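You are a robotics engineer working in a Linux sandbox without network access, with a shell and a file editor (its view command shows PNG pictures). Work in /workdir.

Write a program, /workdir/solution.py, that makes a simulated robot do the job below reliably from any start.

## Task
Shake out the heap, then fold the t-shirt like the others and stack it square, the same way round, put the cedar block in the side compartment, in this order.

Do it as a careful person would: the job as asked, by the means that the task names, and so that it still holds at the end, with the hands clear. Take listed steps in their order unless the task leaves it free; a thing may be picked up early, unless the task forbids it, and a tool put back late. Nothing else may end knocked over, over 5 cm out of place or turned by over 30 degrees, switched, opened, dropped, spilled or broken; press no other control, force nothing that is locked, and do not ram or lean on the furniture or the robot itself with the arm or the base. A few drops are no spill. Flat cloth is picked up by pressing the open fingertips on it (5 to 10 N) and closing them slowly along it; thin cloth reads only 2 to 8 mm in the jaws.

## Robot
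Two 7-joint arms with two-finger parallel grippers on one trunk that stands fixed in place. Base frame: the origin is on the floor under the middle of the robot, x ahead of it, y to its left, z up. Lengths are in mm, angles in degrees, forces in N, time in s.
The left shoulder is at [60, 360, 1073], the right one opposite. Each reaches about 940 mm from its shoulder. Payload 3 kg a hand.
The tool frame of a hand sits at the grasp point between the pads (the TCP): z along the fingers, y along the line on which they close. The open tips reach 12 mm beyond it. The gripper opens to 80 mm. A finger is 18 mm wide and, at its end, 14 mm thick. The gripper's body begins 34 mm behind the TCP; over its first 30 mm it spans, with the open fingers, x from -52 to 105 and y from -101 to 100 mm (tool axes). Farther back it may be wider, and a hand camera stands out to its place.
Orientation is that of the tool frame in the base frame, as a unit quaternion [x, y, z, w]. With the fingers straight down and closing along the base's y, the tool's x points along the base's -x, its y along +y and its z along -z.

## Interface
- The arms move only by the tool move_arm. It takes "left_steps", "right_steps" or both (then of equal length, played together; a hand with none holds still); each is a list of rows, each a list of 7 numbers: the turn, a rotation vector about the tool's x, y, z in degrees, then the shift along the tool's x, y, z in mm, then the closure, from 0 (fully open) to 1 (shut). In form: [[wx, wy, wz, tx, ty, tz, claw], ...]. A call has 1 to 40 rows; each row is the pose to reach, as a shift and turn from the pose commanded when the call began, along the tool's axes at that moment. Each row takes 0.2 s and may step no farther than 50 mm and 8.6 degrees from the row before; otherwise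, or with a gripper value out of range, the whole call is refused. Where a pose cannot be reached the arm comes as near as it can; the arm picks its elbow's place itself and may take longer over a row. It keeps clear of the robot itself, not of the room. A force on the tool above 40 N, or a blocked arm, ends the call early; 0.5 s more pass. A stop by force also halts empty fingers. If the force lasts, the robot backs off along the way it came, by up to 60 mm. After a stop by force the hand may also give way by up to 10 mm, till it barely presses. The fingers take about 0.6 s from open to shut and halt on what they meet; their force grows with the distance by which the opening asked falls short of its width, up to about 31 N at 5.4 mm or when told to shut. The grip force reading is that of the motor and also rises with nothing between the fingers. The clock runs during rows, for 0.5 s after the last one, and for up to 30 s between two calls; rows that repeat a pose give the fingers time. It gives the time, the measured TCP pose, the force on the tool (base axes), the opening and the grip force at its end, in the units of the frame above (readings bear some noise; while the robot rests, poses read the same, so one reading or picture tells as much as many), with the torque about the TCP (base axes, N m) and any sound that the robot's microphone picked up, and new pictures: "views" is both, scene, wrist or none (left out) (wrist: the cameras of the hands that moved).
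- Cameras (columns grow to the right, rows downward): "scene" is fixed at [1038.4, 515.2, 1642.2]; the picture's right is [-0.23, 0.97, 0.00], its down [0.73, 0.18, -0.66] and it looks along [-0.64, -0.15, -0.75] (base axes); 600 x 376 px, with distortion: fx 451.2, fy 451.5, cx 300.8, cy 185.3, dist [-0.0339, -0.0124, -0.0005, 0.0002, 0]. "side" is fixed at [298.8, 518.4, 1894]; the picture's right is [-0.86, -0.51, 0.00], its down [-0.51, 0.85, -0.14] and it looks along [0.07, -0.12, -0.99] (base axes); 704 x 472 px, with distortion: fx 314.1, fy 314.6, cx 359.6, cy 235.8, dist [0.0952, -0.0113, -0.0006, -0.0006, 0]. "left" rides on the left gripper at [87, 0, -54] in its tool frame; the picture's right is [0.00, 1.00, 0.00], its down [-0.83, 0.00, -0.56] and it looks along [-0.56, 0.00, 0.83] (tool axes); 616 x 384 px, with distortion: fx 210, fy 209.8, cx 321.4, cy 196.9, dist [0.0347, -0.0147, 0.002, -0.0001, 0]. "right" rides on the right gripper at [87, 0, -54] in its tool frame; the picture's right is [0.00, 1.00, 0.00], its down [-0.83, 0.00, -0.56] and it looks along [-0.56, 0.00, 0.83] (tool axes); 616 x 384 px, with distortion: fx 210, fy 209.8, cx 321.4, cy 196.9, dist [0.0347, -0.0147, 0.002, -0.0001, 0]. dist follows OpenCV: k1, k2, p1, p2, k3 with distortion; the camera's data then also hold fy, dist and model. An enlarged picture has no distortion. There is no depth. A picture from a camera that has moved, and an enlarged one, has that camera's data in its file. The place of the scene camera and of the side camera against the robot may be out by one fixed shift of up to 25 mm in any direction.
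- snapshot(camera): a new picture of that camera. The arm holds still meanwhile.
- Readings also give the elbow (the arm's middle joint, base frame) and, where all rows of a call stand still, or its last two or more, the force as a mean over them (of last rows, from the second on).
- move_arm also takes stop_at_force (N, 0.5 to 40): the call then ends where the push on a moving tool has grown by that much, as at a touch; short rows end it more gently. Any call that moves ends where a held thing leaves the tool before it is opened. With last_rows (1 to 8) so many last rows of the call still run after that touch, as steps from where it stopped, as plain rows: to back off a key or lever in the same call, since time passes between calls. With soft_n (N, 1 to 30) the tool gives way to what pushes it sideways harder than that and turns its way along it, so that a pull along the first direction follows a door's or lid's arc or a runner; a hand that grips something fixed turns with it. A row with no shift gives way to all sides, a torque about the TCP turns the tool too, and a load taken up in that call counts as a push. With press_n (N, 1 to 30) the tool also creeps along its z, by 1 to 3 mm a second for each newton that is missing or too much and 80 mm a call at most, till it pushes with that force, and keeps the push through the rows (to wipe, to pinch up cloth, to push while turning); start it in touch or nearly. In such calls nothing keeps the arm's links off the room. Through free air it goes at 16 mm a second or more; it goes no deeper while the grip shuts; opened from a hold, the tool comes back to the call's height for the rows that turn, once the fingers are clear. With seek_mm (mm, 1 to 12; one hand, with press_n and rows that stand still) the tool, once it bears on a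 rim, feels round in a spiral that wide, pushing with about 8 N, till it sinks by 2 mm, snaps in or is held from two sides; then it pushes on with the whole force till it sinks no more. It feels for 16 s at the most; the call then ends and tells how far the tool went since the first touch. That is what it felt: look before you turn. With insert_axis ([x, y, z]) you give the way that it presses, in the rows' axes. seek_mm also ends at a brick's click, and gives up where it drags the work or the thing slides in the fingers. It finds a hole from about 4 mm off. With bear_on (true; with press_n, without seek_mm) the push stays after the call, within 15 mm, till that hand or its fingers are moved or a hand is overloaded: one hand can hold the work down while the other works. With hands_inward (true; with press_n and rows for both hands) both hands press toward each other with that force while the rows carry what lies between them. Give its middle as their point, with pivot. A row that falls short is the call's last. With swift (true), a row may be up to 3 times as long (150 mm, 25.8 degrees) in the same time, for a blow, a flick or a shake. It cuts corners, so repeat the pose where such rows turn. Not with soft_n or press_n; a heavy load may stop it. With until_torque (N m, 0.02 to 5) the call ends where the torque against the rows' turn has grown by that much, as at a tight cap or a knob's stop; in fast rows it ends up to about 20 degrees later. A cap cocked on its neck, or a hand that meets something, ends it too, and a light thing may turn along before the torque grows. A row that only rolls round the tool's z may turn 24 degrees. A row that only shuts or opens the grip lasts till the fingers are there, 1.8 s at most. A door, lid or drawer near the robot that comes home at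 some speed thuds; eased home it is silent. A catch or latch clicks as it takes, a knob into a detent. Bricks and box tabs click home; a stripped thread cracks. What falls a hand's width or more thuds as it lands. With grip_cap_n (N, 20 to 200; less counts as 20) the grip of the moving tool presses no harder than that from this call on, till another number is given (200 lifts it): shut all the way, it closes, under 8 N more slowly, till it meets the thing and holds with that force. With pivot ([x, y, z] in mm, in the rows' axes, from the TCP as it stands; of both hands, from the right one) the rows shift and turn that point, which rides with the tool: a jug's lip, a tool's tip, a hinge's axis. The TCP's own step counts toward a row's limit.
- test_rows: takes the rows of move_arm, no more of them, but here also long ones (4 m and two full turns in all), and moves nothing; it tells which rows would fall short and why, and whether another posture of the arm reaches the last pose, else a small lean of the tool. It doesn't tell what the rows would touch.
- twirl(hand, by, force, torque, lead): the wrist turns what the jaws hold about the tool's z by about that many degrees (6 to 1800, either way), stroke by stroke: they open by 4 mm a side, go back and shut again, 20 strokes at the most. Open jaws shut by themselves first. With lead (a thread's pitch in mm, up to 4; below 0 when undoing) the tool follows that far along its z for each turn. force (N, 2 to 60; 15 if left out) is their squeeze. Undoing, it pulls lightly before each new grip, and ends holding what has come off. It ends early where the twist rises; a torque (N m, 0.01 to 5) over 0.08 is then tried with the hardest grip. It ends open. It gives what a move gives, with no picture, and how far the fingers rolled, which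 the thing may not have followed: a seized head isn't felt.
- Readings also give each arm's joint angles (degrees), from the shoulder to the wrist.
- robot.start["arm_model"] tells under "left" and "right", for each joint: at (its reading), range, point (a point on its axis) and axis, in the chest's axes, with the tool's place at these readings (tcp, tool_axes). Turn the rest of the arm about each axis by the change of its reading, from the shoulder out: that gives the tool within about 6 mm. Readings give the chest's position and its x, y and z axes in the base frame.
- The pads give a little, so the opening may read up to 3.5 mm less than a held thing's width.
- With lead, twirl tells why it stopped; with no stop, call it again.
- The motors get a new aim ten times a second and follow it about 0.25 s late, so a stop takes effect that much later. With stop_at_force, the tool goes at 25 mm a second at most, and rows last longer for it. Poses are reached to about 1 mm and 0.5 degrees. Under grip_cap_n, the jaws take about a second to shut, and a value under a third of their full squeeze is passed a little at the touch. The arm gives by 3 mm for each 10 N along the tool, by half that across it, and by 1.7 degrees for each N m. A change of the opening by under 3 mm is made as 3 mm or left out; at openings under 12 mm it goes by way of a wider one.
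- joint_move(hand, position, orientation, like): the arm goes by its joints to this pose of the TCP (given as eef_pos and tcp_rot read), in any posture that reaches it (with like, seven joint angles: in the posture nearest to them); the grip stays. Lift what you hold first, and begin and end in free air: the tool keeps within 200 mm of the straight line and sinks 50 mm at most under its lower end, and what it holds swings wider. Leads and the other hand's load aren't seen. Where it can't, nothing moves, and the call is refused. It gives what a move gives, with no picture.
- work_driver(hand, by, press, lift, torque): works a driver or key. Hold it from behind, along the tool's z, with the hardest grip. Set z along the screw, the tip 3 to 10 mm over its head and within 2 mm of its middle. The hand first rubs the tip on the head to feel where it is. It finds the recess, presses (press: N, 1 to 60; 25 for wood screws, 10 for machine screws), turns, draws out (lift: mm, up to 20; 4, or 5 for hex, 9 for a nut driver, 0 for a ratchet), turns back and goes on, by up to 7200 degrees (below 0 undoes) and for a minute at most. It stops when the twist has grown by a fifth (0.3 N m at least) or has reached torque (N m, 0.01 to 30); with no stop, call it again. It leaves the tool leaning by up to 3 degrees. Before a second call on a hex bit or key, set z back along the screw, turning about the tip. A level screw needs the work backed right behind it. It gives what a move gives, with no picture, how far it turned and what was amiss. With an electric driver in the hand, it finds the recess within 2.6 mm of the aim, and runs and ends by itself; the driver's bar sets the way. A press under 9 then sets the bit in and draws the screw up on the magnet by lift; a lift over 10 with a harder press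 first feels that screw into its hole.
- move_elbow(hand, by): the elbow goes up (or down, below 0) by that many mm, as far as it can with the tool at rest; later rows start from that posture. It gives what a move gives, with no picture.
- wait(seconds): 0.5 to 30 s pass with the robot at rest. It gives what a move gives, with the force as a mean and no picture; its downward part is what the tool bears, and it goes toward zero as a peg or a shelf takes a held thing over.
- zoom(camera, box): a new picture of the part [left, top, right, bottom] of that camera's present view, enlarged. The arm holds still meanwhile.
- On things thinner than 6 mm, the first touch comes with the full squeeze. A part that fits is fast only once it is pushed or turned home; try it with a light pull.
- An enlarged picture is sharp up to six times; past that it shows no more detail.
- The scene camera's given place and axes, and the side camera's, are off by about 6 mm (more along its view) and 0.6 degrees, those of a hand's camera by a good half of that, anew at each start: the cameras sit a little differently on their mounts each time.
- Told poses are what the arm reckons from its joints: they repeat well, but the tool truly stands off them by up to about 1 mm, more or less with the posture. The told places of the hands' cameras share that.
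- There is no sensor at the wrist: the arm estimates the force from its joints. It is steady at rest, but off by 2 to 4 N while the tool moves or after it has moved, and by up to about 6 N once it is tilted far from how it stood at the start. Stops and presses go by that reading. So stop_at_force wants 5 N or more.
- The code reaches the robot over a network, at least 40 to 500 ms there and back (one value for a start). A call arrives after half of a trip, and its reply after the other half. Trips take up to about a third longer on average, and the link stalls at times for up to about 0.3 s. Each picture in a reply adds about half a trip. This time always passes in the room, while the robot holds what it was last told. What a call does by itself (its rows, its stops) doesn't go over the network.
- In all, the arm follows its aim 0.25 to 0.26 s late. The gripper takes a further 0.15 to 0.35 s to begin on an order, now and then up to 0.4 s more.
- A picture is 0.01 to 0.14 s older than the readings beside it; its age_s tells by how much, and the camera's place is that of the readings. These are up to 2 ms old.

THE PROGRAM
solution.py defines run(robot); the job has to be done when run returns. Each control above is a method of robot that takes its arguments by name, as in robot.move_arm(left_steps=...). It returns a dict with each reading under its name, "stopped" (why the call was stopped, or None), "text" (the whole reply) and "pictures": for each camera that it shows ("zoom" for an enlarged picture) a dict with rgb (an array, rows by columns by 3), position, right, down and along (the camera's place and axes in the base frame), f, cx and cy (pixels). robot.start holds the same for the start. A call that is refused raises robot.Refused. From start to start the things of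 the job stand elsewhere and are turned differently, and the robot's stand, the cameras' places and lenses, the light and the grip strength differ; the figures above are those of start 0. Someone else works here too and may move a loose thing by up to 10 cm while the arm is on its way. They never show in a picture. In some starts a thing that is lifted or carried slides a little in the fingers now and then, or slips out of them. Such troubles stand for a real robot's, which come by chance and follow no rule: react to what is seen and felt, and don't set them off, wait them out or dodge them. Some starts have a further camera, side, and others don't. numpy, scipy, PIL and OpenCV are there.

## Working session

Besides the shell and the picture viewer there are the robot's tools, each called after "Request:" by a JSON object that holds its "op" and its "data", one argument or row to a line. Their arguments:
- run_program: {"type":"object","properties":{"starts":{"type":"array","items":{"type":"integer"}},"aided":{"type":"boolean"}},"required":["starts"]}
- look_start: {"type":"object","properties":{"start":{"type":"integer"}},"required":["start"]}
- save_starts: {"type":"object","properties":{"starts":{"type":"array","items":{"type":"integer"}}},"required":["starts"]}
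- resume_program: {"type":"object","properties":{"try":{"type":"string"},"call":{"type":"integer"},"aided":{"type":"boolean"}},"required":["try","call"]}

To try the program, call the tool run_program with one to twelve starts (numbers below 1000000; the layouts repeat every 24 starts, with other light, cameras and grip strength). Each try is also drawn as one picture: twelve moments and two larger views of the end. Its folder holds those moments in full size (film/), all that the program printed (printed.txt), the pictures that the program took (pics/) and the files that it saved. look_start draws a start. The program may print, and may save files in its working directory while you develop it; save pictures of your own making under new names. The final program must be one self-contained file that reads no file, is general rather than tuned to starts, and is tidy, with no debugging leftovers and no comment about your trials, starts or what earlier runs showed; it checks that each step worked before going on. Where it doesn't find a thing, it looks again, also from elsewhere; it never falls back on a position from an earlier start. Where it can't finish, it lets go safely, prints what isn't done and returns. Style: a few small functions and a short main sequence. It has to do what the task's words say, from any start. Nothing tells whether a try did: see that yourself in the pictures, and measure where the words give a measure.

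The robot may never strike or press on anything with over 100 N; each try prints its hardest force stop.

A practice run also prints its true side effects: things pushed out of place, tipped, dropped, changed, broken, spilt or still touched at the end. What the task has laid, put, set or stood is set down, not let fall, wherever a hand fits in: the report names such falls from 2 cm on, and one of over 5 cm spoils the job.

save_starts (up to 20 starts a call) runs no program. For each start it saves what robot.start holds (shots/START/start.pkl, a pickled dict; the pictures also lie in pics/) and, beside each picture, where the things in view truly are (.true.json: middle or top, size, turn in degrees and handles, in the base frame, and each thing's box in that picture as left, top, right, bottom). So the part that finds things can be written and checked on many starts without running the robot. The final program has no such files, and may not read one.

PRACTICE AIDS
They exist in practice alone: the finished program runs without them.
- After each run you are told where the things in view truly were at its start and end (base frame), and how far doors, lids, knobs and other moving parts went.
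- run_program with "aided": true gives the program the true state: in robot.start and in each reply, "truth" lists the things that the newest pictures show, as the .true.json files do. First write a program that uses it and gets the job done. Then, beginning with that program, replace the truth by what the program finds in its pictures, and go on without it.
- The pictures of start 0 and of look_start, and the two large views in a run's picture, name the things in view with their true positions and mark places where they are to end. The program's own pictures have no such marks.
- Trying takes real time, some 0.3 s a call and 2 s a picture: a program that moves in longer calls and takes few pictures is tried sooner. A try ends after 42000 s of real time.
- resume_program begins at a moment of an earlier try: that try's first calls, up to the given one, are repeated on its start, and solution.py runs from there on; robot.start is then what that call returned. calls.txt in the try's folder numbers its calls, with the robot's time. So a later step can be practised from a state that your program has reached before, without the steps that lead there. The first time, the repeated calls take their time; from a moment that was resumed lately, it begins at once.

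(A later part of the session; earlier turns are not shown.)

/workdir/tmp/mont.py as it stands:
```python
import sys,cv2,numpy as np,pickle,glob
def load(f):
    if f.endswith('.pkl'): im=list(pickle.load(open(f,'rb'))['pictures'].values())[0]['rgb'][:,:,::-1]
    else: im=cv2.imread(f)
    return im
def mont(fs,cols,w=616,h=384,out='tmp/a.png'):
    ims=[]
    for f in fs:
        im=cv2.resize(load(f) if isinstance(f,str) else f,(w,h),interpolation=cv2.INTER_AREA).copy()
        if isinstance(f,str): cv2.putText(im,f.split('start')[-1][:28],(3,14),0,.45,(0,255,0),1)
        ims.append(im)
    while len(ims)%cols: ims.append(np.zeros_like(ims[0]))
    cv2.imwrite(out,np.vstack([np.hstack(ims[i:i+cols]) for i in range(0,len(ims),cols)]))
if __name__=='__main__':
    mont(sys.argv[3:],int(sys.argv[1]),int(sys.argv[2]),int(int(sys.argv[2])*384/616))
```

```bash
cd /workdir && python3 tmp/ch.py 024 2>&1 | tail -90 | cut -c1-230
```

```text
024:216 t163  R:H0  55,H1  85 o4 | L:S2  11,N 257 o3 | L:N   8,S2 227 o3 | the hands did not get opposite
024:216 t288  R:H1 137,H0 168 o2 | L:N  27,S3 172 o4 | L:H0 160,H1 197 o2 | flat 0.74 the shirt does not lie flat.
024:216 t423  L:H0 131,H1 190 o3 | R:S2  38,N  99 o4 | L:H0  49,S3 105 o3 | L:S3  14,N 207 o3 | flat 0.8  the collar does not show.
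024:216 t454  L:S3  52,N 184 o4 | ...
024:217 t173  R:H0  27,H1 173 o5 | L:S2  23,N 226 o4 | L:N  17,S2 243 o2 | the hands did not get opposite
024:217 t445  R:H0   7,H1 278 o4 | L:S2  17,S3 123 o4 | L:N 116,S3 124 o2 | flat 0.87 strip STACK OK 444.7
024:218 t135  R:H0  14,H1 249 o3 | L:S2  10,N 256 o3 | L:S3 127,N 128 o3 | flat 0.84 the hem does not lie flat.
024:218 t252  L:S2  98,N 126 o3 | R:H0  24,H1 251 o3 | L:S2  10,N  73 o4 | L:N 122,S3 130 o3 | flat 0.73 the shirt does not lie flat.
024:218 t374  L:S2  89,N 127 o3 | R:H0  11,H1 273 o3 | L:S2   8,S3 137 o4 | L:N 124,S3 139 o2 | flat 0.82 the shirt lies the wrong way r
024:218 t451  L:N  25,S3 197 o3 | R:H1  11,H0 305 o4 | L:S3  12,N 229 o4 | ...
024:219 t326  R:H0  22,H1 246 o3 | L:S2   9,N 248 o3 | L:N 120,S3 133 o2 | flat 0.88 strip an arm could not get where it 
024:219 t352  an arm could not get where it 
024:219 t359  an arm could not get where it 
024:219 t365  an arm could not get where it 
024:219 t371  an arm could not get where it 
024:219 t377  an arm could not get where it 
024:219 t383  an arm could not get where it 
024:219 t389  an arm could not get where it 
024:219 t396  an arm could not get where it 
024:219 t402  an arm could not get where it 
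024:219 t408  an arm could not get where it 
024:219 t414  an arm could not get where it 
024:219 t420  an arm could not get where it 
024:219 t426  PRINT The t-shirt is not folde
024:219 t432  PRINT The tray is not back in 
024:219 t444  PRINT The cedar block is not i
024:220 t157  R:H0  19,H1 267 o4 | L:S2  36,N 205 o3 | L:S3 112,N 137 o3 | flat 0.9  forced.
024:220 t420  L:S2  98,N 124 o3 | R:H0  13,H1 297 o4 | L:S2  35,N 193 o3 | L:H1  56,S3 116 o4 | flat 0.9  strip STACK OK 420.3
024:221 t132  R:H0  10,H1 286 o4 | L:S2  16,N 227 o4 | stopped in row 4 (left hand): 
024:221 t274  L:N  32,S3 101 o4 | L:S2  95,N 137 o4 | L:S3  96,H1  99 o3 | flat 0.45 the shirt does not lie flat.
024:221 t361  L:N 184,H1 254 o2 | R:H0  52,H1 224 o3 | L:N  58,S2 104 o7 | the shirt slipped from the fin
024:221 t452  L:N  26,S2 120 o4 | L:S2  11,N  70 o7 | ...
024:224 t141  R:H0  21,H1 257 o3 | L:S2  22,N 229 o3 | L:N 123,S3 131 o2 | flat 0.86 forced.
024:224 t284  L:S2 126,N 136 o3 | R:H0  19,H1 171 o4 | L:S2  88,N  97 o4 | L:N  25,S3  81 o2 | the hands did not get opposite
024:224 t372  R:H1  60,H0  87 o4 | L:N  32,S3 124 o7 | the hands did not get opposite
024:224 t452  R:H1  73,H0 180 o4 | L:N   7,S2 109 o3 | ...
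024:227 t143  R:H0  12,H1 275 o3 | L:S2  14,N 262 o3 | L:N 117,S3 138 o3 | flat 0.85 forced.
024:227 t382  L:S2  82,N 156 o2 | R:H0  16,H1 251 o3 | L:N  93,S2 126 o4 | L:N  66,S2 108 o4 | L:S3  29,N 195 o3 | flat 0.81 strip the tray does not go where it 
024:227 t454  R:N  70,S2 181 o3 | R:H0  18,H1 247 o3 | L:S2  18,N 237 o3 | ...
024:228 t151  R:H0  17,H1 260 o3 | L:S2  16,N 228 o4 | L:N 125,S3 125 o3 | flat 0.86 forced.
024:228 t282  L:S2  97,N 139 o3 | R:H0   6,H1 269 o4 | L:S2  25,N 101 o5 | L:S3  79,H1  85 o3 | flat 0.5  the shirt does not lie flat.
024:228 t448  R:S3  91,N 131 o3 | R:H1  21,H0 267 o4 | L:N  18,S3 212 o3 | L:S3  19,N 253 o2 | L:N 112,S2 128 o3 | flat 0.86 the shirt lies the wrong way r
024:230 t175  R:H0   7,H1 270 o2 | L:S2  15,N 257 o2 | L:N 106,S3 133 o3 | flat 0.86 forced.
024:230 t451  L:S2 102,N 153 o2 | R:H0  23,H1 265 o3 | L:S2  97,N 142 o5 | L:S3  90,N 171 o2 | flat 0.89 strip ...
024:231 t142  R:H0  18,H1 284 o4 | L:S2   6,H1 182 o3 | L:N 101,S3 122 o4 | flat 0.88 forced.
024:231 t388  L:S2  65,N 163 o3 | R:H0  18,H1 291 o3 | L:S2  52,N 116 o4 | L:S3  86,N 146 o3 | flat 0.9  strip STACK OK 388.1
024:239 t135  R:H0  16,H1 272 o3 | L:S2  10,N 250 o2 | L:S3 129,N 133 o3 | flat 0.88 forced.
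024:239 t384  L:S2 105,N 118 o5 | R:H0  22,H1 280 o4 | L:S2  28,N  57 o3 | L:N 116,S3 121 o3 | flat 0.89 strip the collar does not show.
024:239 t453  L:N  77,S2 154 o5 | R:H0  16,H1 273 o4 | ...
```

```bash
cd /workdir && grep -n "AGAIN\|END\|STACK\|stack\|strip\|collar" runs/024_start219/log.txt | cut -c1-330 | head -20; grep -n "stopped\|short" runs/024_start219/log.txt | cut -c1-330 | head -20
```

```text
127:strip [605.8 151.3  41.5] neck [214.   -1.6] -12 [[0, 0, -72, -77, -77, -78, -76], [0, 0, 77, 77, 75, 75, 77]]
178:AGAIN an arm could not get where it was to go ['  File "solution.py", line 862, in carry', '    ~~~~~~~~~^^^^^^^^^^^^^^^^^^', '    raise Failure("an arm could not get where it was to go")']
195:AGAIN an arm could not get where it was to go ['  File "solution.py", line 296, in go', '    ~~~~~~~~~^^^^^^^^^^^^^^^^^^^^^^^^^^^^^^^^^^^^^^^^^^^^', '    raise Failure("an arm could not get where it was to go")']
203:AGAIN an arm could not get where it was to go ['  File "solution.py", line 296, in go', '    ~~~~~~~~~^^^^^^^^^^^^^^^^^^^^^^^^^^^^^^^^^^^^^^^^^^^^', '    raise Failure("an arm could not get where it was to go")']
211:AGAIN an arm could not get where it was to go ['  File "solution.py", line 296, in go', '    ~~~~~~~~~^^^^^^^^^^^^^^^^^^^^^^^^^^^^^^^^^^^^^^^^^^^^', '    raise Failure("an arm could not get where it was to go")']
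219:AGAIN an arm could not get where it was to go ['  File "solution.py", line 296, in go', '    ~~~~~~~~~^^^^^^^^^^^^^^^^^^^^^^^^^^^^^^^^^^^^^^^^^^^^', '    raise Failure("an arm could not get where it was to go")']
227:AGAIN an arm could not get where it was to go ['  File "solution.py", line 296, in go', '    ~~~~~~~~~^^^^^^^^^^^^^^^^^^^^^^^^^^^^^^^^^^^^^^^^^^^^', '    raise Failure("an arm could not get where it was to go")']
235:AGAIN an arm could not get where it was to go ['  File "solution.py", line 296, in go', '    ~~~~~~~~~^^^^^^^^^^^^^^^^^^^^^^^^^^^^^^^^^^^^^^^^^^^^', '    raise Failure("an arm could not get where it was to go")']
243:AGAIN an arm could not get where it was to go ['  File "solution.py", line 296, in go', '    ~~~~~~~~~^^^^^^^^^^^^^^^^^^^^^^^^^^^^^^^^^^^^^^^^^^^^', '    raise Failure("an arm could not get where it was to go")']
251:AGAIN an arm could not get where it was to go ['  File "solution.py", line 296, in go', '    ~~~~~~~~~^^^^^^^^^^^^^^^^^^^^^^^^^^^^^^^^^^^^^^^^^^^^', '    raise Failure("an arm could not get where it was to go")']
259:AGAIN an arm could not get where it was to go ['  File "solution.py", line 296, in go', '    ~~~~~~~~~^^^^^^^^^^^^^^^^^^^^^^^^^^^^^^^^^^^^^^^^^^^^', '    raise Failure("an arm could not get where it was to go")']
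267:AGAIN an arm could not get where it was to go ['  File "solution.py", line 296, in go', '    ~~~~~~~~~^^^^^^^^^^^^^^^^^^^^^^^^^^^^^^^^^^^^^^^^^^^^', '    raise Failure("an arm could not get where it was to go")']
275:AGAIN an arm could not get where it was to go ['  File "solution.py", line 296, in go', '    ~~~~~~~~~^^^^^^^^^^^^^^^^^^^^^^^^^^^^^^^^^^^^^^^^^^^^', '    raise Failure("an arm could not get where it was to go")']
283:AGAIN an arm could not get where it was to go ['  File "solution.py", line 296, in go', '    ~~~~~~~~~^^^^^^^^^^^^^^^^^^^^^^^^^^^^^^^^^^^^^^^^^^^^', '    raise Failure("an arm could not get where it was to go")']
291:AGAIN an arm could not get where it was to go ['  File "solution.py", line 296, in go', '    ~~~~~~~~~^^^^^^^^^^^^^^^^^^^^^^^^^^^^^^^^^^^^^^^^^^^^', '    raise Failure("an arm could not get where it was to go")']
292:END    self.withdraw(OTHER[hand])
304:PRINT The t-shirt is not folded and stacked neatly: an arm could not get where it was to go.
311:END    self.withdraw(OTHER[hand])
330:END  "solution.py", line 1274, in stow_block
87:  #57 t=154.4 (3881) 3 L[ 374  804 1249] F[ 1 -5  0] o2.2 j[-40  -5 -14  98  -1  84 -23] R[ 420  408 1250] F[1 5 0] o3.4 j[60 37  7 56 -5 44 34] stopped in row 3 (left hand): the force on the tool changed by as much as was asked; the commanded pose now li
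107:  #71 t=188.7 (4278) 6 L[238 789 930] F[ 1  1 -2] o40.0 j[-60  -1  -8 144   0  38  41] R[362 395 920] F[0 3 0] o58.0 j[ 76  49 -12  74  33  41 -51] stopped in row 2 (left hand): the arm was blocked (arm near the other arm); the commanded pose is now the meas
115:  #78 t=216.1 (4929) 1 L[ 783  307 1220] F[-1 -2  0] o3.2 j[-11  36  28  49 -17  92  54] R[ 493   27 1220] F[5 4 1] o3.0 j[-44  21  99  99 -23  78  24] stopped in row 1 (right hand): the force on the tool changed by as much as was asked; the commanded pose now l
141:  #96 t=254.4 (5431) 18 L[232 685 802] F[-1  0  4] o8.4 j[-63  10  -2 157 -58  17  22] stopped in row 7 (left hand): the force on the tool passed its limit at 49 N (the readings are from after the 
163:  #115 t=300.1 (6010) 12 L[572 192 798] F[0 1 2] o6.8 j[-16  30  27 135 -27   8 -18] R[640 111 798] F[-1  0  4] o7.2 j[ 11  65  38  71 -25  55 -84] stopped in row 10 (right hand): the held thing left the tool; the commanded pose is now the measured one
172:  #120 t=320.8 (6861) 15 L[263 626 856] F[ 1 -1  2] o6.4 j[ -49   -5   -5  161   11   34 -164] R[253 518 864] F[0 0 2] o6.4 j[ 61  78  34  46 -54  24  21]  right hand out of reach, approached as far as the arm can: row 15 (row 15: the arm would meet the other arm; short by 12.0 mm and 1.0 degrees)
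173:  #121 t=321.8 (6920) 1 L[264 626 856] F[ 1 -1  2] o6.4 j[ -49   -5   -5  161   10   33 -164] R[253 518 865] F[0 0 2] o6.4 j[ 61  78  34  46 -54  24  21]  right hand out of reach, approached as far as the arm can: row 1 (row 1: the arm would meet the other arm; short by 12.0 mm and 1.0 degrees)
174:  #122 t=322.8 (6972) 1 L[262 626 856] F[ 1 -1  2] o6.4 j[ -49   -5   -5  162   10   34 -164] R[252 518 864] F[1 0 1] o6.4 j[ 61  78  34  46 -54  24  21]  right hand out of reach, approached as far as the arm can: row 1 (row 1: the arm would meet the other arm; short by 12.0 mm and 1.0 degrees)
175:  #123 t=323.8 (7025) 1 L[263 626 856] F[ 1 -1  2] o6.4 j[ -49   -5   -5  162   10   33 -164] R[252 518 864] F[1 1 0] o6.4 j[ 61  78  34  46 -54  24  21]  right hand out of reach, approached as far as the arm can: row 1 (row 1: the arm would meet the other arm; short by 11.0 mm and 1.0 degrees)
176:  #124 t=324.8 (7078) 1 L[263 625 856] F[ 0 -1  2] o6.4 j[ -49   -5   -5  162   10   33 -164] R[252 518 864] F[1 0 1] o6.4 j[ 61  78  34  46 -54  24  21]  right hand out of reach, approached as far as the arm can: row 1 (row 1: the arm would meet the other arm; short by 12.0 mm and 1.0 degrees)
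177:  #125 t=325.7 (7128) 1 L[263 626 856] F[ 1 -2  2] o6.4 j[ -49   -5   -5  162   10   33 -164] R[252 518 864] F[1 1 1] o6.4 j[ 61  78  34  46 -54  24  21]  right hand out of reach, approached as far as the arm can: row 1 (row 1: the arm would meet the other arm; short by 12.0 mm and 1.0 degrees)
183:  #129 t=340.4 (7643) 4 R[252 515 869] F[1 0 0] o24.4 j[ 60  76  34  49 -54  23  23]  right hand out of reach, approached as far as the arm can: row 1 (row 1: the arm would meet the other arm; short by 23.0 mm and 0.0 degrees)
184:  #131 t=341.6 (7682) 4 R[252 515 869] F[1 0 0] o24.4 j[ 60  76  34  49 -54  23  23]  right hand out of reach, approached as far as the arm can: row 1 (row 1: the arm would meet the other arm; short by 26.0 mm and 0.0 degrees)
185:  #132 t=342.6 (7714) 4 R[252 515 869] F[1 0 0] o24.4 j[ 60  76  34  49 -54  23  23]  right hand out of reach, approached as far as the arm can: row 1 (row 1: the arm would meet the other arm; short by 26.0 mm and 0.0 degrees)
186:  #133 t=343.6 (7743) 4 R[252 515 869] F[1 0 0] o24.4 j[ 60  76  34  49 -54  23  23]  right hand out of reach, approached as far as the arm can: row 1 (row 1: the arm would meet the other arm; short by 26.0 mm and 0.0 degrees)
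187:  #134 t=344.6 (7772) 4 R[252 515 869] F[1 0 0] o24.4 j[ 60  76  34  49 -54  23  23]  right hand out of reach, approached as far as the arm can: row 1 (row 1: the arm would meet the other arm; short by 26.0 mm and 0.0 degrees)
188:  #135 t=345.5 (7799) 4 R[252 515 869] F[1 0 0] o24.4 j[ 60  76  34  49 -54  23  23]  right hand out of reach, approached as far as the arm can: row 1 (row 1: the arm would meet the other arm; short by 26.0 mm and 0.0 degrees)
189:  #136 t=347.2 (7849) 3 R[252 515 869] F[1 0 1] o80.0 j[ 60  76  34  49 -54  23  23]  right hand out of reach, approached as far as the arm can: row 1 (row 1: the arm would meet the other arm; short by 33.0 mm and 0.0 degrees)
190:  #138 t=348.5 (7889) 3 R[252 515 869] F[1 0 0] o80.0 j[ 60  76  34  49 -54  23  23]  right hand out of reach, approached as far as the arm can: row 1 (row 1: the arm would meet the other arm; short by 33.0 mm and 0.0 degrees)
191:  #139 t=349.4 (7918) 3 R[252 515 869] F[1 0 0] o80.0 j[ 60  76  34  49 -54  23  23]  right hand out of reach, approached as far as the arm can: row 1 (row 1: the arm would meet the other arm; short by 33.0 mm and 0.0 degrees)
```

View /workdir/runs/024_start219/film.png

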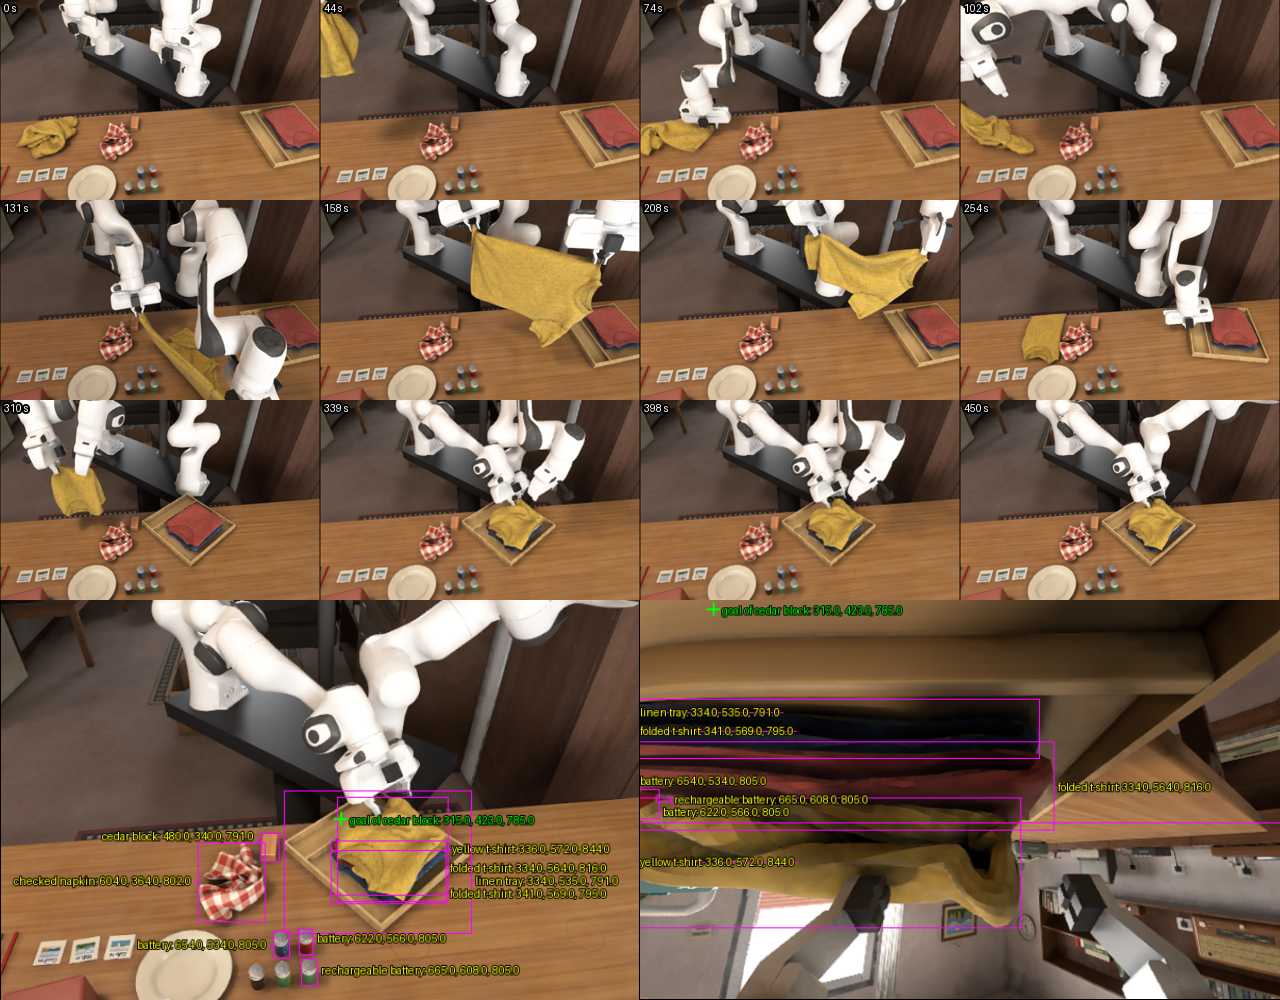

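```bash
cd /workdir && sed -n 120,200p runs/024_start219/log.txt | cut -c1-215
```

```text
  #81 move_arm None [[517, 93, 676], [485, 58, 659], [636, 208, 781], [755, 243, 782]] [760 298 791] 0.37 813.0
  #81 t=226.0 (5200) 26 L[723 356 801] F[0 0 0] o3.2 j[-20  43  22 102 -24  37  59] R[448  87 800] F[-1  0  3] o3.0 j[  2  43  43 120 -66  27  61] 
  #82 t=227.5 (5259) 1 L[723 356 800] F[0 0 0] o24.2 j[-20  43  22 102 -24  37  59] R[448  87 799] F[-1  0  3] o24.0 j[  2  43  43 120 -66  27  61] 
  #83 t=229.6 (5317) 4 L[722 355 930] F[1 1 0] o80.0 j[-25  30  28 103 -18  49  55] R[442  79 928] F[-1  0  1] o79.8 j[-14  29  64 126 -46  35  47] 
  #84 t=233.3 (5356) joint_move L[  16 1000 1142] F[ 0 -1  0] o80.0 j[-92  30  -3  63   1 104  -1] 
  #85 t=236.0 (5364) joint_move R[ 577  113 1166] F[ 2  4 -2] o79.8 j[42 27  1 68 -1 84  0] 
  #86 zoom right [[601, 114, 651], [608, 78, 596], [635, 207, 781], [754, 242, 783]] [756 292 796] 0.3 813.0
strip [605.8 151.3  41.5] neck [214.   -1.6] -12 [[0, 0, -72, -77, -77, -78, -76], [0, 0, 77, 77, 75, 75, 77]]
  #87 t=238.6 (5373) 6 R[ 676 -400 1182] F[0 0 2] o79.8 j[  8  26 -17  64   5 108  -7] 
  #88 t=240.6 (5380) 2 L[  98  960 1147] F[3 0 2] o80.0 j[-86  24  -1  72   0 105   0] 
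  #89 zoom left [[601, 114, 651], [608, 78, 596], [635, 207, 781], [754, 242, 783]] [756 292 796] 0.3 813.0
tray 0.151 [ 87.3 908.  320. ]
site [ 339.   529.4 -101.2] [  4 134 223 232 245 148  25  -3  26   0  25]
  #90 t=244.3 (5393) 1 L[  92  970 1146] F[1 0 1] o80.0 j[-86  26  -1  69   0 106   0] 
  #91 zoom left [[601, 114, 651], [608, 78, 596], [635, 207, 781], [754, 242, 783]] [756 292 796] 0.3 813.0
tray 0.15 [ 87.3 908.  320. ]
  #92 t=247.3 (5403) 5 L[198 813 911] F[2 1 0] o40.0 j[-75   2   4 144 -22  32  -3] 
  #93 t=248.9 (5407) 4 L[199 814 826] F[1 2 2] o40.0 j[-78  15   4 143 -36  21   9] 
  #94 t=250.7 (5412) 2 L[200 814 801] F[1 0 1] o40.0 j[-76  20   1 141 -39  18  13] 
  #95 t=252.2 (5418) 1 L[200 814 801] F[0 0 1] o8.0 j[-77  20   2 141 -38  18  12] 
  #96 move_arm None [[601, 114, 651], [608, 78, 596], [635, 207, 781], [754, 242, 783]] [756 292 796] 0.3 813.0
  #96 t=254.4 (5431) 18 L[232 685 802] F[-1  0  4] o8.4 j[-63  10  -2 157 -58  17  22] stopped in row 7 (left hand): the force on the tool passed its limit at 49 N (the readings are from after the 
  #97 t=255.7 (5436) 1 L[232 686 802] F[1 1 0] o24.4 j[-63  10  -2 157 -58  17  23] 
  #98 t=258.3 (5444) 4 L[241 678 930] F[2 0 2] o79.6 j[-57 -18   1 162 -26  36  -4] 
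  #99 t=260.2 (5450) 5 L[ 285  887 1145] F[1 0 1] o79.6 j[-59  18  -9  82   2 102  -2] 
  #100 zoom left [[601, 114, 651], [608, 78, 596], [635, 207, 781], [754, 242, 783]] [756 292 796] 0.3 813.0
tray 0.14 [152.5 814.5 -58.3]
  #101 t=263.0 (5460) 5 L[230 690 910] F[0 1 0] o39.6 j[-61 -14  -1 164 -25  26  -8] 
  #102 t=264.6 (5464) 4 L[230 690 826] F[2 1 1] o39.6 j[-66   4  -2 160 -51  12  14] 
  #103 t=266.4 (5469) 2 L[229 691 800] F[2 1 0] o39.6 j[-64  10  -5 157 -61  10  23] 
  #104 t=268.0 (5474) 1 L[229 691 801] F[2 2 3] o8.0 j[-65  10  -4 158 -58  10  20] 
  #105 move_arm None [[601, 114, 651], [608, 78, 596], [635, 207, 781], [754, 242, 783]] [756 292 796] 0.3 813.0
  #105 t=271.3 (5488) 13 L[310 388 802] F[-2 13 21] o8.4 j[-27   1  25 168 -32  34  17] 
  #106 t=273.5 (5494) 1 L[310 388 803] F[1 1 0] o24.0 j[-27   1  25 168 -31  33  16] 
  #107 t=275.6 (5499) 4 L[324 372 923] F[1 1 1] o79.6 j[-16 -26  24 166  -6  58  -4] 
  #108 t=277.3 (5503) 5 L[ 440  594 1136] F[ 2 -1  2] o79.6 j[-35   0   3 106   0 104   0] 
  #109 zoom left [[601, 114, 651], [608, 78, 596], [635, 207, 781], [754, 242, 783]] [756 292 796] 0.3 813.0
tray 0.144 [332.9 535.7 -99.7]
  #110 t=280.9 (5513) joint_move L[549 220 936] F[0 0 0] o79.6 j[-52   4  67 143  10  25 -45] 
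  #111 t=282.4 (5516) 1 L[549 220 936] F[0 0 0] o67.6 j[-53   5  67 143  10  25 -45] 
  #112 t=285.2 (5523) joint_move R[663  83 936] F[-1 -1  1] o79.8 j[  6  54  44  70 -22  68 -86] 
  #113 t=286.8 (5526) 1 R[663  82 936] F[-1  1  1] o67.8 j[  5  54  44  70 -22  68 -86] 
  #114 t=288.8 (5542) 6 L[569 196 810] F[1 1 1] o67.6 j[-18  28  30 136 -26   9 -18] R[642 107 810] F[1 1 2] o67.8 j[ 10  64  39  72 -25  56 -84] 
  #115 t=300.1 (6010) 12 L[572 192 798] F[0 1 2] o6.8 j[-16  30  27 135 -27   8 -18] R[640 111 798] F[-1  0  4] o7.2 j[ 11  65  38  71 -25  55 -84] stopped in row 10 (right hand): the held thing left the tool; the c
  #116 t=306.0 (6252) 1 L[572 192 798] F[1 0 2] o6.4 j[-16  30  27 135 -27   8 -18] R[640 111 798] F[-1  0  3] o6.8 j[ 11  65  38  71 -25  55 -84] 
  #117 move_arm None [[580, 129, 697], [600, 53, 680], [600, 164, 781], [718, 209, 782]] [710 261 797] 0.26 893.0
  #117 t=307.6 (6322) 4 L[572 194 879] F[ 2  0 -1] o6.4 j[-30  19  44 139 -17  14 -24] R[641 109 879] F[1 2 1] o6.6 j[  3  52  42  90 -27  37 -81] 
  #118 move_arm None [[598, 147, 880], [618, 76, 863], [605, 153, 957], [628, 145, 872]] [632 177 881] 0.11 1085.0
  #118 t=310.1 (6435) 7 L[ 570  193 1070] F[-1  0  0] o6.4 j[-47 -17  61 131  32  47 -56] R[ 642  109 1071] F[0 1 1] o6.6 j[ -1  39  51  83 -18  56 -83] 
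  #119 move_arm None [[443, 545, 874], [409, 519, 876], [445, 541, 956], [445, 534, 863]] [465 521 893] 0.1 1086.0
  #119 t=315.6 (6639) 23 L[ 455  598 1064] F[0 0 1] o6.2 j[ -53  -11   17  130   14   68 -143] R[ 436  491 1066] F[ 3  1 -1] o6.4 j[ 57  66  15  47 -26   1   0] 
  #120 move_arm None [[413, 558, 836], [392, 509, 828], [342, 550, 853], [448, 555, 827]] [438 553 837] 0.25 882.0
  #120 t=320.8 (6861) 15 L[263 626 856] F[ 1 -1  2] o6.4 j[ -49   -5   -5  161   11   34 -164] R[253 518 864] F[0 0 2] o6.4 j[ 61  78  34  46 -54  24  21]  right hand out of reach, approached as far as the arm can: 
  #121 t=321.8 (6920) 1 L[264 626 856] F[ 1 -1  2] o6.4 j[ -49   -5   -5  161   10   33 -164] R[253 518 865] F[0 0 2] o6.4 j[ 61  78  34  46 -54  24  21]  right hand out of reach, approached as far as the arm can: r
  #122 t=322.8 (6972) 1 L[262 626 856] F[ 1 -1  2] o6.4 j[ -49   -5   -5  162   10   34 -164] R[252 518 864] F[1 0 1] o6.4 j[ 61  78  34  46 -54  24  21]  right hand out of reach, approached as far as the arm can: r
  #123 t=323.8 (7025) 1 L[263 626 856] F[ 1 -1  2] o6.4 j[ -49   -5   -5  162   10   33 -164] R[252 518 864] F[1 1 0] o6.4 j[ 61  78  34  46 -54  24  21]  right hand out of reach, approached as far as the arm can: r
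  #124 t=324.8 (7078) 1 L[263 625 856] F[ 0 -1  2] o6.4 j[ -49   -5   -5  162   10   33 -164] R[252 518 864] F[1 0 1] o6.4 j[ 61  78  34  46 -54  24  21]  right hand out of reach, approached as far as the arm can: r
  #125 t=325.7 (7128) 1 L[263 626 856] F[ 1 -2  2] o6.4 j[ -49   -5   -5  162   10   33 -164] R[252 518 864] F[1 1 1] o6.4 j[ 61  78  34  46 -54  24  21]  right hand out of reach, approached as far as the arm can: r
AGAIN an arm could not get where it was to go ['  File "solution.py", line 862, in carry', '    ~~~~~~~~~^^^^^^^^^^^^^^^^^^', '    raise Failure("an arm could not get where it was to go")']
PRINT Beginning the shirt again: an arm could not get where it was to go.
  #126 t=331.5 (7370) 1 L[263 626 855] F[ 0 -1  1] o24.4 j[ -49   -5   -5  162   10   33 -164] 
  #127 t=333.6 (7443) 4 L[263 634 984] F[2 0 0] o80.0 j[ -48  -24   -8  156    3   58 -158] 
  #128 t=339.4 (7614) 1 R[252 518 864] F[1 2 0] o24.4 j[ 61  78  34  46 -54  24  21] 
  #129 t=340.4 (7643) 4 R[252 515 869] F[1 0 0] o24.4 j[ 60  76  34  49 -54  23  23]  right hand out of reach, approached as far as the arm can: row 1 (row 1: the arm would meet the other arm; short by 23.0 mm and 0
  #131 t=341.6 (7682) 4 R[252 515 869] F[1 0 0] o24.4 j[ 60  76  34  49 -54  23  23]  right hand out of reach, approached as far as the arm can: row 1 (row 1: the arm would meet the other arm; short by 26.0 mm and 0
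  #132 t=342.6 (7714) 4 R[252 515 869] F[1 0 0] o24.4 j[ 60  76  34  49 -54  23  23]  right hand out of reach, approached as far as the arm can: row 1 (row 1: the arm would meet the other arm; short by 26.0 mm and 0
  #133 t=343.6 (7743) 4 R[252 515 869] F[1 0 0] o24.4 j[ 60  76  34  49 -54  23  23]  right hand out of reach, approached as far as the arm can: row 1 (row 1: the arm would meet the other arm; short by 26.0 mm and 0
  #134 t=344.6 (7772) 4 R[252 515 869] F[1 0 0] o24.4 j[ 60  76  34  49 -54  23  23]  right hand out of reach, approached as far as the arm can: row 1 (row 1: the arm would meet the other arm; short by 26.0 mm and 0
  #135 t=345.5 (7799) 4 R[252 515 869] F[1 0 0] o24.4 j[ 60  76  34  49 -54  23  23]  right hand out of reach, approached as far as the arm can: row 1 (row 1: the arm would meet the other arm; short by 26.0 mm and 0
  #136 t=347.2 (7849) 3 R[252 515 869] F[1 0 1] o80.0 j[ 60  76  34  49 -54  23  23]  right hand out of reach, approached as far as the arm can: row 1 (row 1: the arm would meet the other arm; short by 33.0 mm and 0
  #138 t=348.5 (7889) 3 R[252 515 869] F[1 0 0] o80.0 j[ 60  76  34  49 -54  23  23]  right hand out of reach, approached as far as the arm can: row 1 (row 1: the arm would meet the other arm; short by 33.0 mm and 0
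  #139 t=349.4 (7918) 3 R[252 515 869] F[1 0 0] o80.0 j[ 60  76  34  49 -54  23  23]  right hand out of reach, approached as far as the arm can: row 1 (row 1: the arm would meet the other arm; short by 33.0 mm and 0
  #140 t=350.4 (7945) 3 R[252 515 869] F[1 0 0] o80.0 j[ 60  76  34  49 -54  23  23]  right hand out of reach, approached as far as the arm can: row 1 (row 1: the arm would meet the other arm; short by 33.0 mm and 0
  #141 t=351.4 (7971) 3 R[252 515 869] F[1 0 0] o80.0 j[ 60  76  34  49 -54  23  23]  right hand out of reach, approached as far as the arm can: row 1 (row 1: the arm would meet the other arm; short by 33.0 mm and 0
  #142 t=352.4 (7997) 3 R[252 515 869] F[1 0 0] o80.0 j[ 60  76  34  49 -54  23  23]  right hand out of reach, approached as far as the arm can: row 1 (row 1: the arm would meet the other arm; short by 33.0 mm and 0
AGAIN an arm could not get where it was to go ['  File "solution.py", line 296, in go', '    ~~~~~~~~~^^^^^^^^^^^^^^^^^^^^^^^^^^^^^^^^^^^^^^^^^^^^', '    raise Failure("an arm could not get where it was to go")']
PRINT Beginning the shirt again: an arm could not get where it was to go.
  #143 t=353.4 (8022) 3 R[252 515 869] F[1 0 0] o80.0 j[ 60  76  34  49 -54  23  23]  right hand out of reach, approached as far as the arm can: row 1 (row 1: the arm would meet the other arm; short by 33.0 mm and 0
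  #145 t=354.7 (8057) 3 R[252 515 869] F[1 0 0] o80.0 j[ 60  76  34  49 -54  23  23]  right hand out of reach, approached as far as the arm can: row 1 (row 1: the arm would meet the other arm; short by 33.0 mm and 0
  #146 t=355.7 (8086) 3 R[252 515 869] F[1 0 1] o80.0 j[ 60  76  34  49 -54  23  23]  right hand out of reach, approached as far as the arm can: row 1 (row 1: the arm would meet the other arm; short by 33.0 mm and 0
  #147 t=356.7 (8117) 3 R[252 515 869] F[1 0 0] o80.0 j[ 60  76  34  49 -54  23  23]  right hand out of reach, approached as far as the arm can: row 1 (row 1: the arm would meet the other arm; short by 33.0 mm and 0
```

```bash
cd /workdir && cat tmp/v3.py; cat tmp/lib.py; cat tmp/h4.py; python3 tmp/h4.py 024 2>&1 | tail -50 | cut -c1-200
```

```text
from lib import *
run=sys.argv[1]; key=sys.argv[2]; W=int(sys.argv[3]); cols=int(sys.argv[4])
lv,half={'flat':(6,330),'strip':(12,260),'stack':(60,170),'tip':(8,260)}[key.split()[0]]
ims=[]
for name,pic,t,l in shots(run,key,1,[int(a) for a in sys.argv[5:]] or None):
    plan=Plan(pic,pic['position']+pic['along']*((pic['position'][2]-TABLE-lv)/-pic['along'][2]),700,4); c=plan.xy[largest(plan.yellow,3)].mean(0)
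    v=View(pic,above(c,lv),half,W,name)
    if t:
        for k,q in enumerate(t['own_corners']): cv2.putText(v.im,'HHSS'[k]+str(k),tuple(int(a) for a in v.px(q)),0,.4,(255,0,0),1)
        v.truth(t)
    if key.startswith('tip'):
        q=[float(a) for a in re.search(r'\[(.*?)\]',l)[1].split()]; v.dot(q,(0,0,255),6); v.text(l[:9])
    if key=='flat': v.text(l[:9])
    ims.append(cv2.resize(v.im,(W,W)))
while len(ims)%cols: ims.append(0*ims[0])
cv2.imwrite('tmp/a.png',np.vstack([np.hstack(ims[i:i+cols]) for i in range(0,len(ims),cols)])); print(len(ims))
import sys,re,glob,pickle,os; sys.path[:0]=['/workdir','/workdir/tmp']; os.chdir('/workdir')
exec(open('dev/core.py').read()); exec(open('dev/see.py').read())
np.set_printoptions(precision=1, suppress=True, linewidth=200)
def note(*a): pass
from mont import mont
def shots(run,key,back,starts=None):
    for d in sorted(glob.glob(f'runs/{run}_start*')):
        n=int(d.split('start')[1])
        if starts and n not in starts: continue
        z=[]
        for l in open(d+'/log.txt'):
            m=re.match(r'  #(\d+) (zoom|snapshot)',l)
            if m: z.append(int(m[1]))
            if l.startswith(key):
                r=pickle.load(open(glob.glob(f'{d}/{z[-back]:03d}_*.pkl')[0],'rb'))
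                t=next((t for t in r.get('truth') or [] if t['name']=='yellow t-shirt'),None)
                yield f'{n}/{z[-back]}',list(r['pictures'].values())[0],t,l
class View:
    def __init__(s,pic,c,half,w,name=''):
        s.p=Plan(pic,c,half,2*half/w); s.im=np.ascontiguousarray(np.uint8(s.p.rgb[...,::-1]*s.p.seen[...,None])[::-1,::-1].swapaxes(0,1)[...].swapaxes(0,1).swapaxes(0,1)); s.w=s.im.shape[0]
        cv2.putText(s.im,name,(3,14),0,.5,(0,255,0),1)
    def px(s,q): a=(np.array(q)[...,:2]-s.p.xy[0,0])/s.p.cell; return np.int32(np.round(s.w-1-a[...,::-1]))
    def dot(s,q,col=(255,0,0),r=4): cv2.circle(s.im,s.px(q),r,col,1)
    def line(s,q,col=(255,0,0),closed=False): cv2.polylines(s.im,[s.px(q)],closed,col,1)
    def text(s,t,y=30): cv2.putText(s.im,t,(3,y),0,.45,(255,255,255),1)
    def truth(s,t):
        for q in t['own_corners']+[t['neck']]: s.dot(q,(255,255,255),3)
import sys,re,glob,numpy as np
exec(open('/workdir/dev/core.py').read())
def truth(l):
    m=re.search(r'\[\[.*\]\] \[.*?\]',l)
    if m: return np.array(re.findall(r'-?\d+',m[0]),float).reshape(5,3)
def hands(l): return {h:(np.array(p.split(),float),float(o),np.array(j.split(),float)) for h,p,o,j in re.findall(r'([LR])\[(.*?)\].*? o([\d.]+) j\[(.*?)\]',l)}
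NM=['H0','H1','S2','S3','N']; out=[]
for run in sys.argv[1:]:
  for d in sorted(glob.glob(f'runs/{run}_start*')):
    n=d.split('start')[1]; L=open(d+'/log.txt').read().split('\n'); first=True
    for i,l in enumerate(L):
        if not l.startswith('tip right'): continue
        T0=truth(L[i-1]); 
        if T0 is None: continue
        j=next((j for j in range(i+1,len(L)) if L[j].startswith(('tip','AGAIN'))),None)
        if j is None or not L[j].startswith('tip left'): continue
        seg=L[i:j]; k=next((k for k,x in enumerate(seg) if x.startswith('site')),None)
        if k is None: continue
        site=np.array(re.findall(r'-?[\d.]+',seg[k].split(']')[0]),float)
        p,o,jj=[hands(x)['R'] for x in seg[:k] if 'R' in hands(x)][-1]; yaw0=azimuth('right',p)-jj[6]
        st=[(truth(seg[m-1]),hands(x)['R']) for m,x in enumerate(seg) if m>k and 'R' in hands(x) and truth(seg[m-1]) is not None]
        hi=[s for s in st if s[1][0][2]>1240]
        if len(hi)<2: continue
        T,(p1,_,j1)=hi[1]; dd=norm(T-p1); c=int(np.argmin(dd))
        if c>1 or dd[c]>40: continue
        far=2 if c==0 else 3; yaw1=azimuth('right',p1)-j1[6]
        T2,(p2,_,j2)=hi[-1]; yaw2=azimuth('right',p2)-j2[6]
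        body=heading(T0[[2,3,4]].mean(0)[:2]-p[:2]); side=np.sign(np.cross(way(body),(T0[1-c]-p)[:2]))
        off=(T[far]-T[4])[:2]; off2=(T2[far]-T2[4])[:2]
        pick=np.array(re.findall(r'-?[\d.]+',L[j])[:2],float); T3=truth(L[j-1])
        ta=next((x.split()[2] for x in L[j:] if x.startswith('taut')),'')
        phi=wrap(yaw2-yaw0+body-site[2])
        out.append((phi,f'{run}:{n:>3} {NM[c]} body/jaw {wrap(body-yaw0):5.0f} other hem {side:2.0f} | sleeve-neck vs body {wrap(heading(off)-yaw1+yaw0-body):5.0f} {norm(off):3.0f} | phi {phi:5.0f} off/drag {wrap(heading(off2)-site[2]):5.0f} {norm(off2):3.0f} | pick-sleeve {norm(pick-T3[far][:2]):3.0f} taut {ta}'))
for _,s in sorted(out): print(s)
/workdir/tmp/h4.py:28: DeprecationWarning: Arrays of 2-dimensional vectors are deprecated. Use arrays of 3-dimensional vectors instead. (deprecated in NumPy 2.0)
  body=heading(T0[[2,3,4]].mean(0)[:2]-p[:2]); side=np.sign(np.cross(way(body),(T0[1-c]-p)[:2]))
024:217 H0 body/jaw    19 other hem  1 | sleeve-neck vs body   150  98 | phi   -88 off/drag    99 125 | pick-sleeve  19 taut 505
024:217 H0 body/jaw   -89 other hem -1 | sleeve-neck vs body   132  80 | phi   -31 off/drag    88  90 | pick-sleeve  22 taut 467
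024:228 H0 body/jaw  -114 other hem  1 | sleeve-neck vs body  -160  76 | phi   -19 off/drag  -172  84 | pick-sleeve  23 taut 494
024:230 H0 body/jaw   -91 other hem  1 | sleeve-neck vs body    98 107 | phi   -11 off/drag    65 111 | pick-sleeve   8 taut 509
024:228 H0 body/jaw   -54 other hem  1 | sleeve-neck vs body    91 127 | phi   -10 off/drag    86 148 | pick-sleeve  23 taut 509
024:218 H0 body/jaw   -87 other hem -1 | sleeve-neck vs body    56 108 | phi    -9 off/drag    58  99 | pick-sleeve  10 taut 510
024:220 H0 body/jaw   -72 other hem -1 | sleeve-neck vs body    75  64 | phi    -5 off/drag    57  65 | pick-sleeve  41 taut 507
024:227 H0 body/jaw  -138 other hem  1 | sleeve-neck vs body   -61  60 | phi    -5 off/drag   -80  60 | pick-sleeve  99 taut 480
024:228 H1 body/jaw   -56 other hem -1 | sleeve-neck vs body   -69 159 | phi    -4 off/drag   -65 155 | pick-sleeve 173 taut 443
024:227 H0 body/jaw   -44 other hem  1 | sleeve-neck vs body    36 113 | phi    -4 off/drag    60  98 | pick-sleeve  16 taut 510
024:227 H0 body/jaw   -40 other hem  1 | sleeve-neck vs body    73  63 | phi     2 off/drag    87  74 | pick-sleeve  16 taut 505
024:224 H0 body/jaw  -124 other hem  1 | sleeve-neck vs body   118 123 | phi     5 off/drag   139 133 | pick-sleeve  18 taut 509
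024:231 H0 body/jaw   -59 other hem -1 | sleeve-neck vs body   160 137 | phi     7 off/drag   171 138 | pick-sleeve  18 taut 509
024:219 H0 body/jaw   -68 other hem -1 | sleeve-neck vs body   116 130 | phi     9 off/drag   114 150 | pick-sleeve  13 taut 509
024:239 H0 body/jaw   -82 other hem -1 | sleeve-neck vs body   132  96 | phi     9 off/drag   119  75 | pick-sleeve  10 taut 509
024:231 H0 body/jaw     8 other hem -1 | sleeve-neck vs body   -52  84 | phi    11 off/drag     9  71 | pick-sleeve  53 taut 504
024:224 H0 body/jaw  -108 other hem -1 | sleeve-neck vs body    25 118 | phi    19 off/drag    32 123 | pick-sleeve 108 taut 425
024:218 H0 body/jaw    60 other hem  1 | sleeve-neck vs body   -76 127 | phi    30 off/drag  -133 116 | pick-sleeve  13 taut 507
024:220 H0 body/jaw    56 other hem  1 | sleeve-neck vs body   158 107 | phi    30 off/drag  -157 107 | pick-sleeve  36 taut 508
024:221 H0 body/jaw   -83 other hem -1 | sleeve-neck vs body   119 108 | phi    32 off/drag   149 115 | pick-sleeve  16 taut 509
024:218 H0 body/jaw    66 other hem  1 | sleeve-neck vs body   -99  29 | phi    33 off/drag   -61  30 | pick-sleeve  15 taut 505
024:239 H0 body/jaw    63 other hem -1 | sleeve-neck vs body   -82  71 | phi    34 off/drag   -42  83 | pick-sleeve  16 taut 508
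024:230 H0 body/jaw    67 other hem -1 | sleeve-neck vs body   -72  52 | phi    45 off/drag     3  40 | pick-sleeve  77 taut 489
024:218 H1 body/jaw    78 other hem  1 | sleeve-neck vs body    67 153 | phi    48 off/drag   114 160 | pick-sleeve  17 taut 509
```

```bash
cd /workdir && cat dev/kin.py; cat tmp/ch.py; cat tmp/ch2.py; python3 tmp/ch2.py 024 2>&1 | tail -40 | cut -c1-200
```

```text
class Kin:
    def __init__(s,start,h):
        m=start['arm_model'][h]; c=np.array(start['chest position'])
        s.at=np.radians(m['at']); s.rng=np.radians(m['range']); s.pt=np.array(m['point'])+c
        s.ax=np.array([unit(a) for a in m['axis']]); s.tcp=np.array(m['tcp'])+c; s.R=np.array(m['tool_axes']).T
    def fk(s,q):
        R=np.eye(3); t=np.zeros(3); P=[];A=[]
        for a,p,d in zip(s.ax,s.pt,q-s.at):
            P.append(R@p+t); A.append(R@a)
            Q=cv2.Rodrigues(a*d)[0]; t=t+R@(p-Q@p); R=R@Q
        P=np.array(P);A=np.array(A); x=R@s.tcp+t
        return x,R@s.R,np.vstack([np.cross(A,x-P).T,A.T*200]),P
    def ik(s,p,R,q=None,it=60):
        q=s.at.copy() if q is None else q.copy()
        lo,hi=s.rng[:,0]+.03,s.rng[:,1]-.03
        for i in range(it):
            x,Q,J,_=s.fk(q)
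            e=np.r_[p-x,200*cv2.Rodrigues(R@Q.T)[0].ravel()]
            n=np.linalg.norm(e)
            if n<.5: break
            e*=min(1,80/n)
            w=np.ones(7)
            for k in range(2):
                Jw=J*w; dq=Jw.T@np.linalg.solve(Jw@Jw.T+400*np.eye(6),e)*w
                w=np.where((q+dq<lo)|(q+dq>hi),0.02,w)
            q=np.clip(q+dq,lo,hi)
        return q,n
# chain table: grips of each attempt against the true corners
import sys,re,glob,numpy as np
norm=lambda v:np.linalg.norm(v,axis=-1)
def truth(l):
    m=re.search(r'\[\[.*\]\] \[.*?\]',l)
    if m: return np.array(re.findall(r'-?\d+',m[0]),float).reshape(5,3)
def hands(l): return {h:(np.array(p.split(),float),float(o)) for h,p,o in re.findall(r'([LR])\[(.*?)\] F\[.*?\] o([\d.]+)',l)}
NM=['H0','H1','S2','S3','N']
for run in sys.argv[1:]:
  for d in sorted(glob.glob(f'runs/{run}_start*')):
    n=d.split('start')[1]; L=open(d+'/log.txt').read().split('\n'); row=''; pend=None; T=None; t=0
    for l in L:
        if m:=re.match(r'  #(\d+) t=([\d.]+)',l): t=float(m[2])
        if (x:=truth(l)) is not None: T=x; fresh=True
        if l.startswith('tip'): pend=l.split()[1][0].upper(); call=None
        H=hands(l) if ' t=' in l else {}
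        if pend and pend in H and H[pend][0][2]>780+380 and H[pend][1]<20 and T is not None:
            dd=norm(T-H[pend][0]); k=np.argsort(dd)[:2]
            row+=f' {pend}:'+','.join(f'{NM[i]} {dd[i]:3.0f}' for i in k)+f' o{H[pend][1]:.0f} |'; pend=None
        if l.startswith('flat'): row+=' '+l[:9]
        if l.startswith('strip'): row+=' strip'
        if l.startswith('PRINT') or l.startswith('STACK OK') :
            print(f'{run}:{n:>3} t{t:3.0f}',row,l.replace('PRINT Beginning the shirt again: ','')[:30]); row=''
    if row: print(f'{run}:{n:>3} t{t:3.0f}',row,'...')
import sys,re,glob,numpy as np
norm=lambda v:np.linalg.norm(v,axis=-1)
def truth(l):
    m=re.search(r'\[\[.*\]\] \[.*?\]',l)
    if m: return np.array(re.findall(r'-?\d+',m[0]),float).reshape(5,3)
def hands(l): return {h:(np.array(p.split(),float),float(o),np.array(f.split(),float)) for h,p,f,o in re.findall(r'([LR])\[(.*?)\] F\[(.*?)\] o([\d.]+)',l)}
NM=['H0','H1','S2','S3','N']; out=[]
for run in sys.argv[1:]:
  for d in sorted(glob.glob(f'runs/{run}_start*')):
    n=d.split('start')[1]; L=open(d+'/log.txt').read().split('\n'); T=None; st=0; TH=None
    for i,l in enumerate(L):
        if (x:=truth(l)) is not None: T=x
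        H=hands(l) if ' t=' in l else {}
        if len(H)==2 and truth(L[i-1]) is not None: TH=(T,H)
        if l.startswith('AGAIN'): st=0
        if l.startswith('taut') and st==0:
            st=1; T_,H_=TH; s=''
            for h in 'RL':
                dd=norm(T_-H_[h][0]); k=np.argsort(dd)[:2]; s+=f' {h}:'+','.join(f'{NM[i]} {dd[i]:3.0f}' for i in k)
            j=next(j for j in range(i,len(L)) if L[j].startswith(('tip','site','AGAIN','HALT','END')) or j==len(L)-1)
            ts=[x.split()[2] for x in L[i:j] if x.startswith('taut')]
            res=next((x[:40] for x in L[i:] if x.startswith(('AGAIN','neck'))),'')
            Hh=hands(L[i-1]); f=[Hh[h][2][:2] for h in 'LR'] if len(Hh)==2 else ''
            out.append((int(ts[0]),f'{run}:{n:>3} {s} taut {ts} {"stop" if "stopped" in L[i-1] else "    "} {res[:4] if res.startswith("neck") else res[6:]}'))
for _,s in sorted(out): print(s)
024:224  R:H1  59,H0  85 L:N  30,S3 128 taut ['417', '431', '436'] stop the hands did not get opposite cor
024:224  R:H0  22,H1 176 L:S2 101,N 104 taut ['425', '438', '452'] stop the hands did not get opposite cor
024:228  R:H1  21,H0 261 L:N  17,S3 213 taut ['443', '450'] stop the shirt lies the wrong way round
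024:216  R:H0  48,H1 123 L:S2  11,N 253 taut ['450'] stop the hands did not get opposite cor
024:224  R:H1  92,H0 173 L:N   7,S2 119 taut ['456'] stop 
024:217  R:H0  30,H1 198 L:S2  23,N 228 taut ['467'] stop the hands did not get opposite cor
024:221  R:H0  10,H1 289 L:N  32,S3 100 taut ['477'] stop the shirt does not lie flat ['    
024:221  R:H0  57,H1 244 L:N  29,S2 126 taut ['478'] stop 
024:227  R:H0  14,H1 221 L:N  96,S2 125 taut ['480'] stop neck
024:230  R:H0  24,H1 265 L:S2  96,N 142 taut ['489'] stop neck
024:228  R:H0   7,H1 273 L:S2  26,N 102 taut ['494'] stop the shirt does not lie flat ['    
024:216  R:S2  36,N 108 L:H0  52,S3 216 taut ['504'] stop the collar does not show ['    end
024:231  R:H0  20,H1 299 L:S2  52,N 121 taut ['504'] stop neck
024:217  R:H0   4,H1 238 L:S2  18,S3 124 taut ['505'] stop neck
024:218  R:H0  24,H1 295 L:S2   9,N 240 taut ['505'] stop the shirt does not lie flat ['    
024:227  R:H0  19,H1 247 L:S2  18,N 240 taut ['505'] stop 
024:218  R:H0  14,H1 255 L:S2   8,S3 140 taut ['507']      the shirt lies the wrong way round
024:220  R:H0  19,H1 273 L:S2  36,N 207 taut ['507']      neck
024:216  R:H1 127,H0 174 L:N  28,S3 176 taut ['508']      the shirt does not lie flat ['    
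024:220  R:H0  13,H1 301 L:S2  36,N 193 taut ['508']      neck
024:239  R:H0  21,H1 294 L:S2  30,N  58 taut ['508']      neck
024:218  R:H1  12,H0 306 L:S3  12,N 230 taut ['509']      
024:219  R:H0  22,H1 275 L:S2  10,N 251 taut ['509']      neck
024:221  R:H0  12,H1 297 L:S2  15,N 229 taut ['509']      stopped in row 4 (left hand): the 
024:224  R:H0  23,H1 269 L:S2  21,N 234 taut ['509']      neck
024:228  R:H0  17,H1 277 L:S2  16,N 228 taut ['509']      neck
024:230  R:H0   7,H1 287 L:S2  15,N 257 taut ['509']      neck
024:231  R:H0  16,H1 258 L:S2   6,H1 181 taut ['509']      neck
024:239  R:H0  15,H1 285 L:S2   9,N 250 taut ['509']      neck
024:218  R:H0  15,H1 268 L:S2  10,N 255 taut ['510']      the hem does not lie flat ['      
024:227  R:H0  12,H1 288 L:S2  14,N 262 taut ['510']      neck
```

```bash
cd /workdir && python3 tmp/v3.py 024 flat 260 6 2>&1 | tail -3
```

```text
24
```

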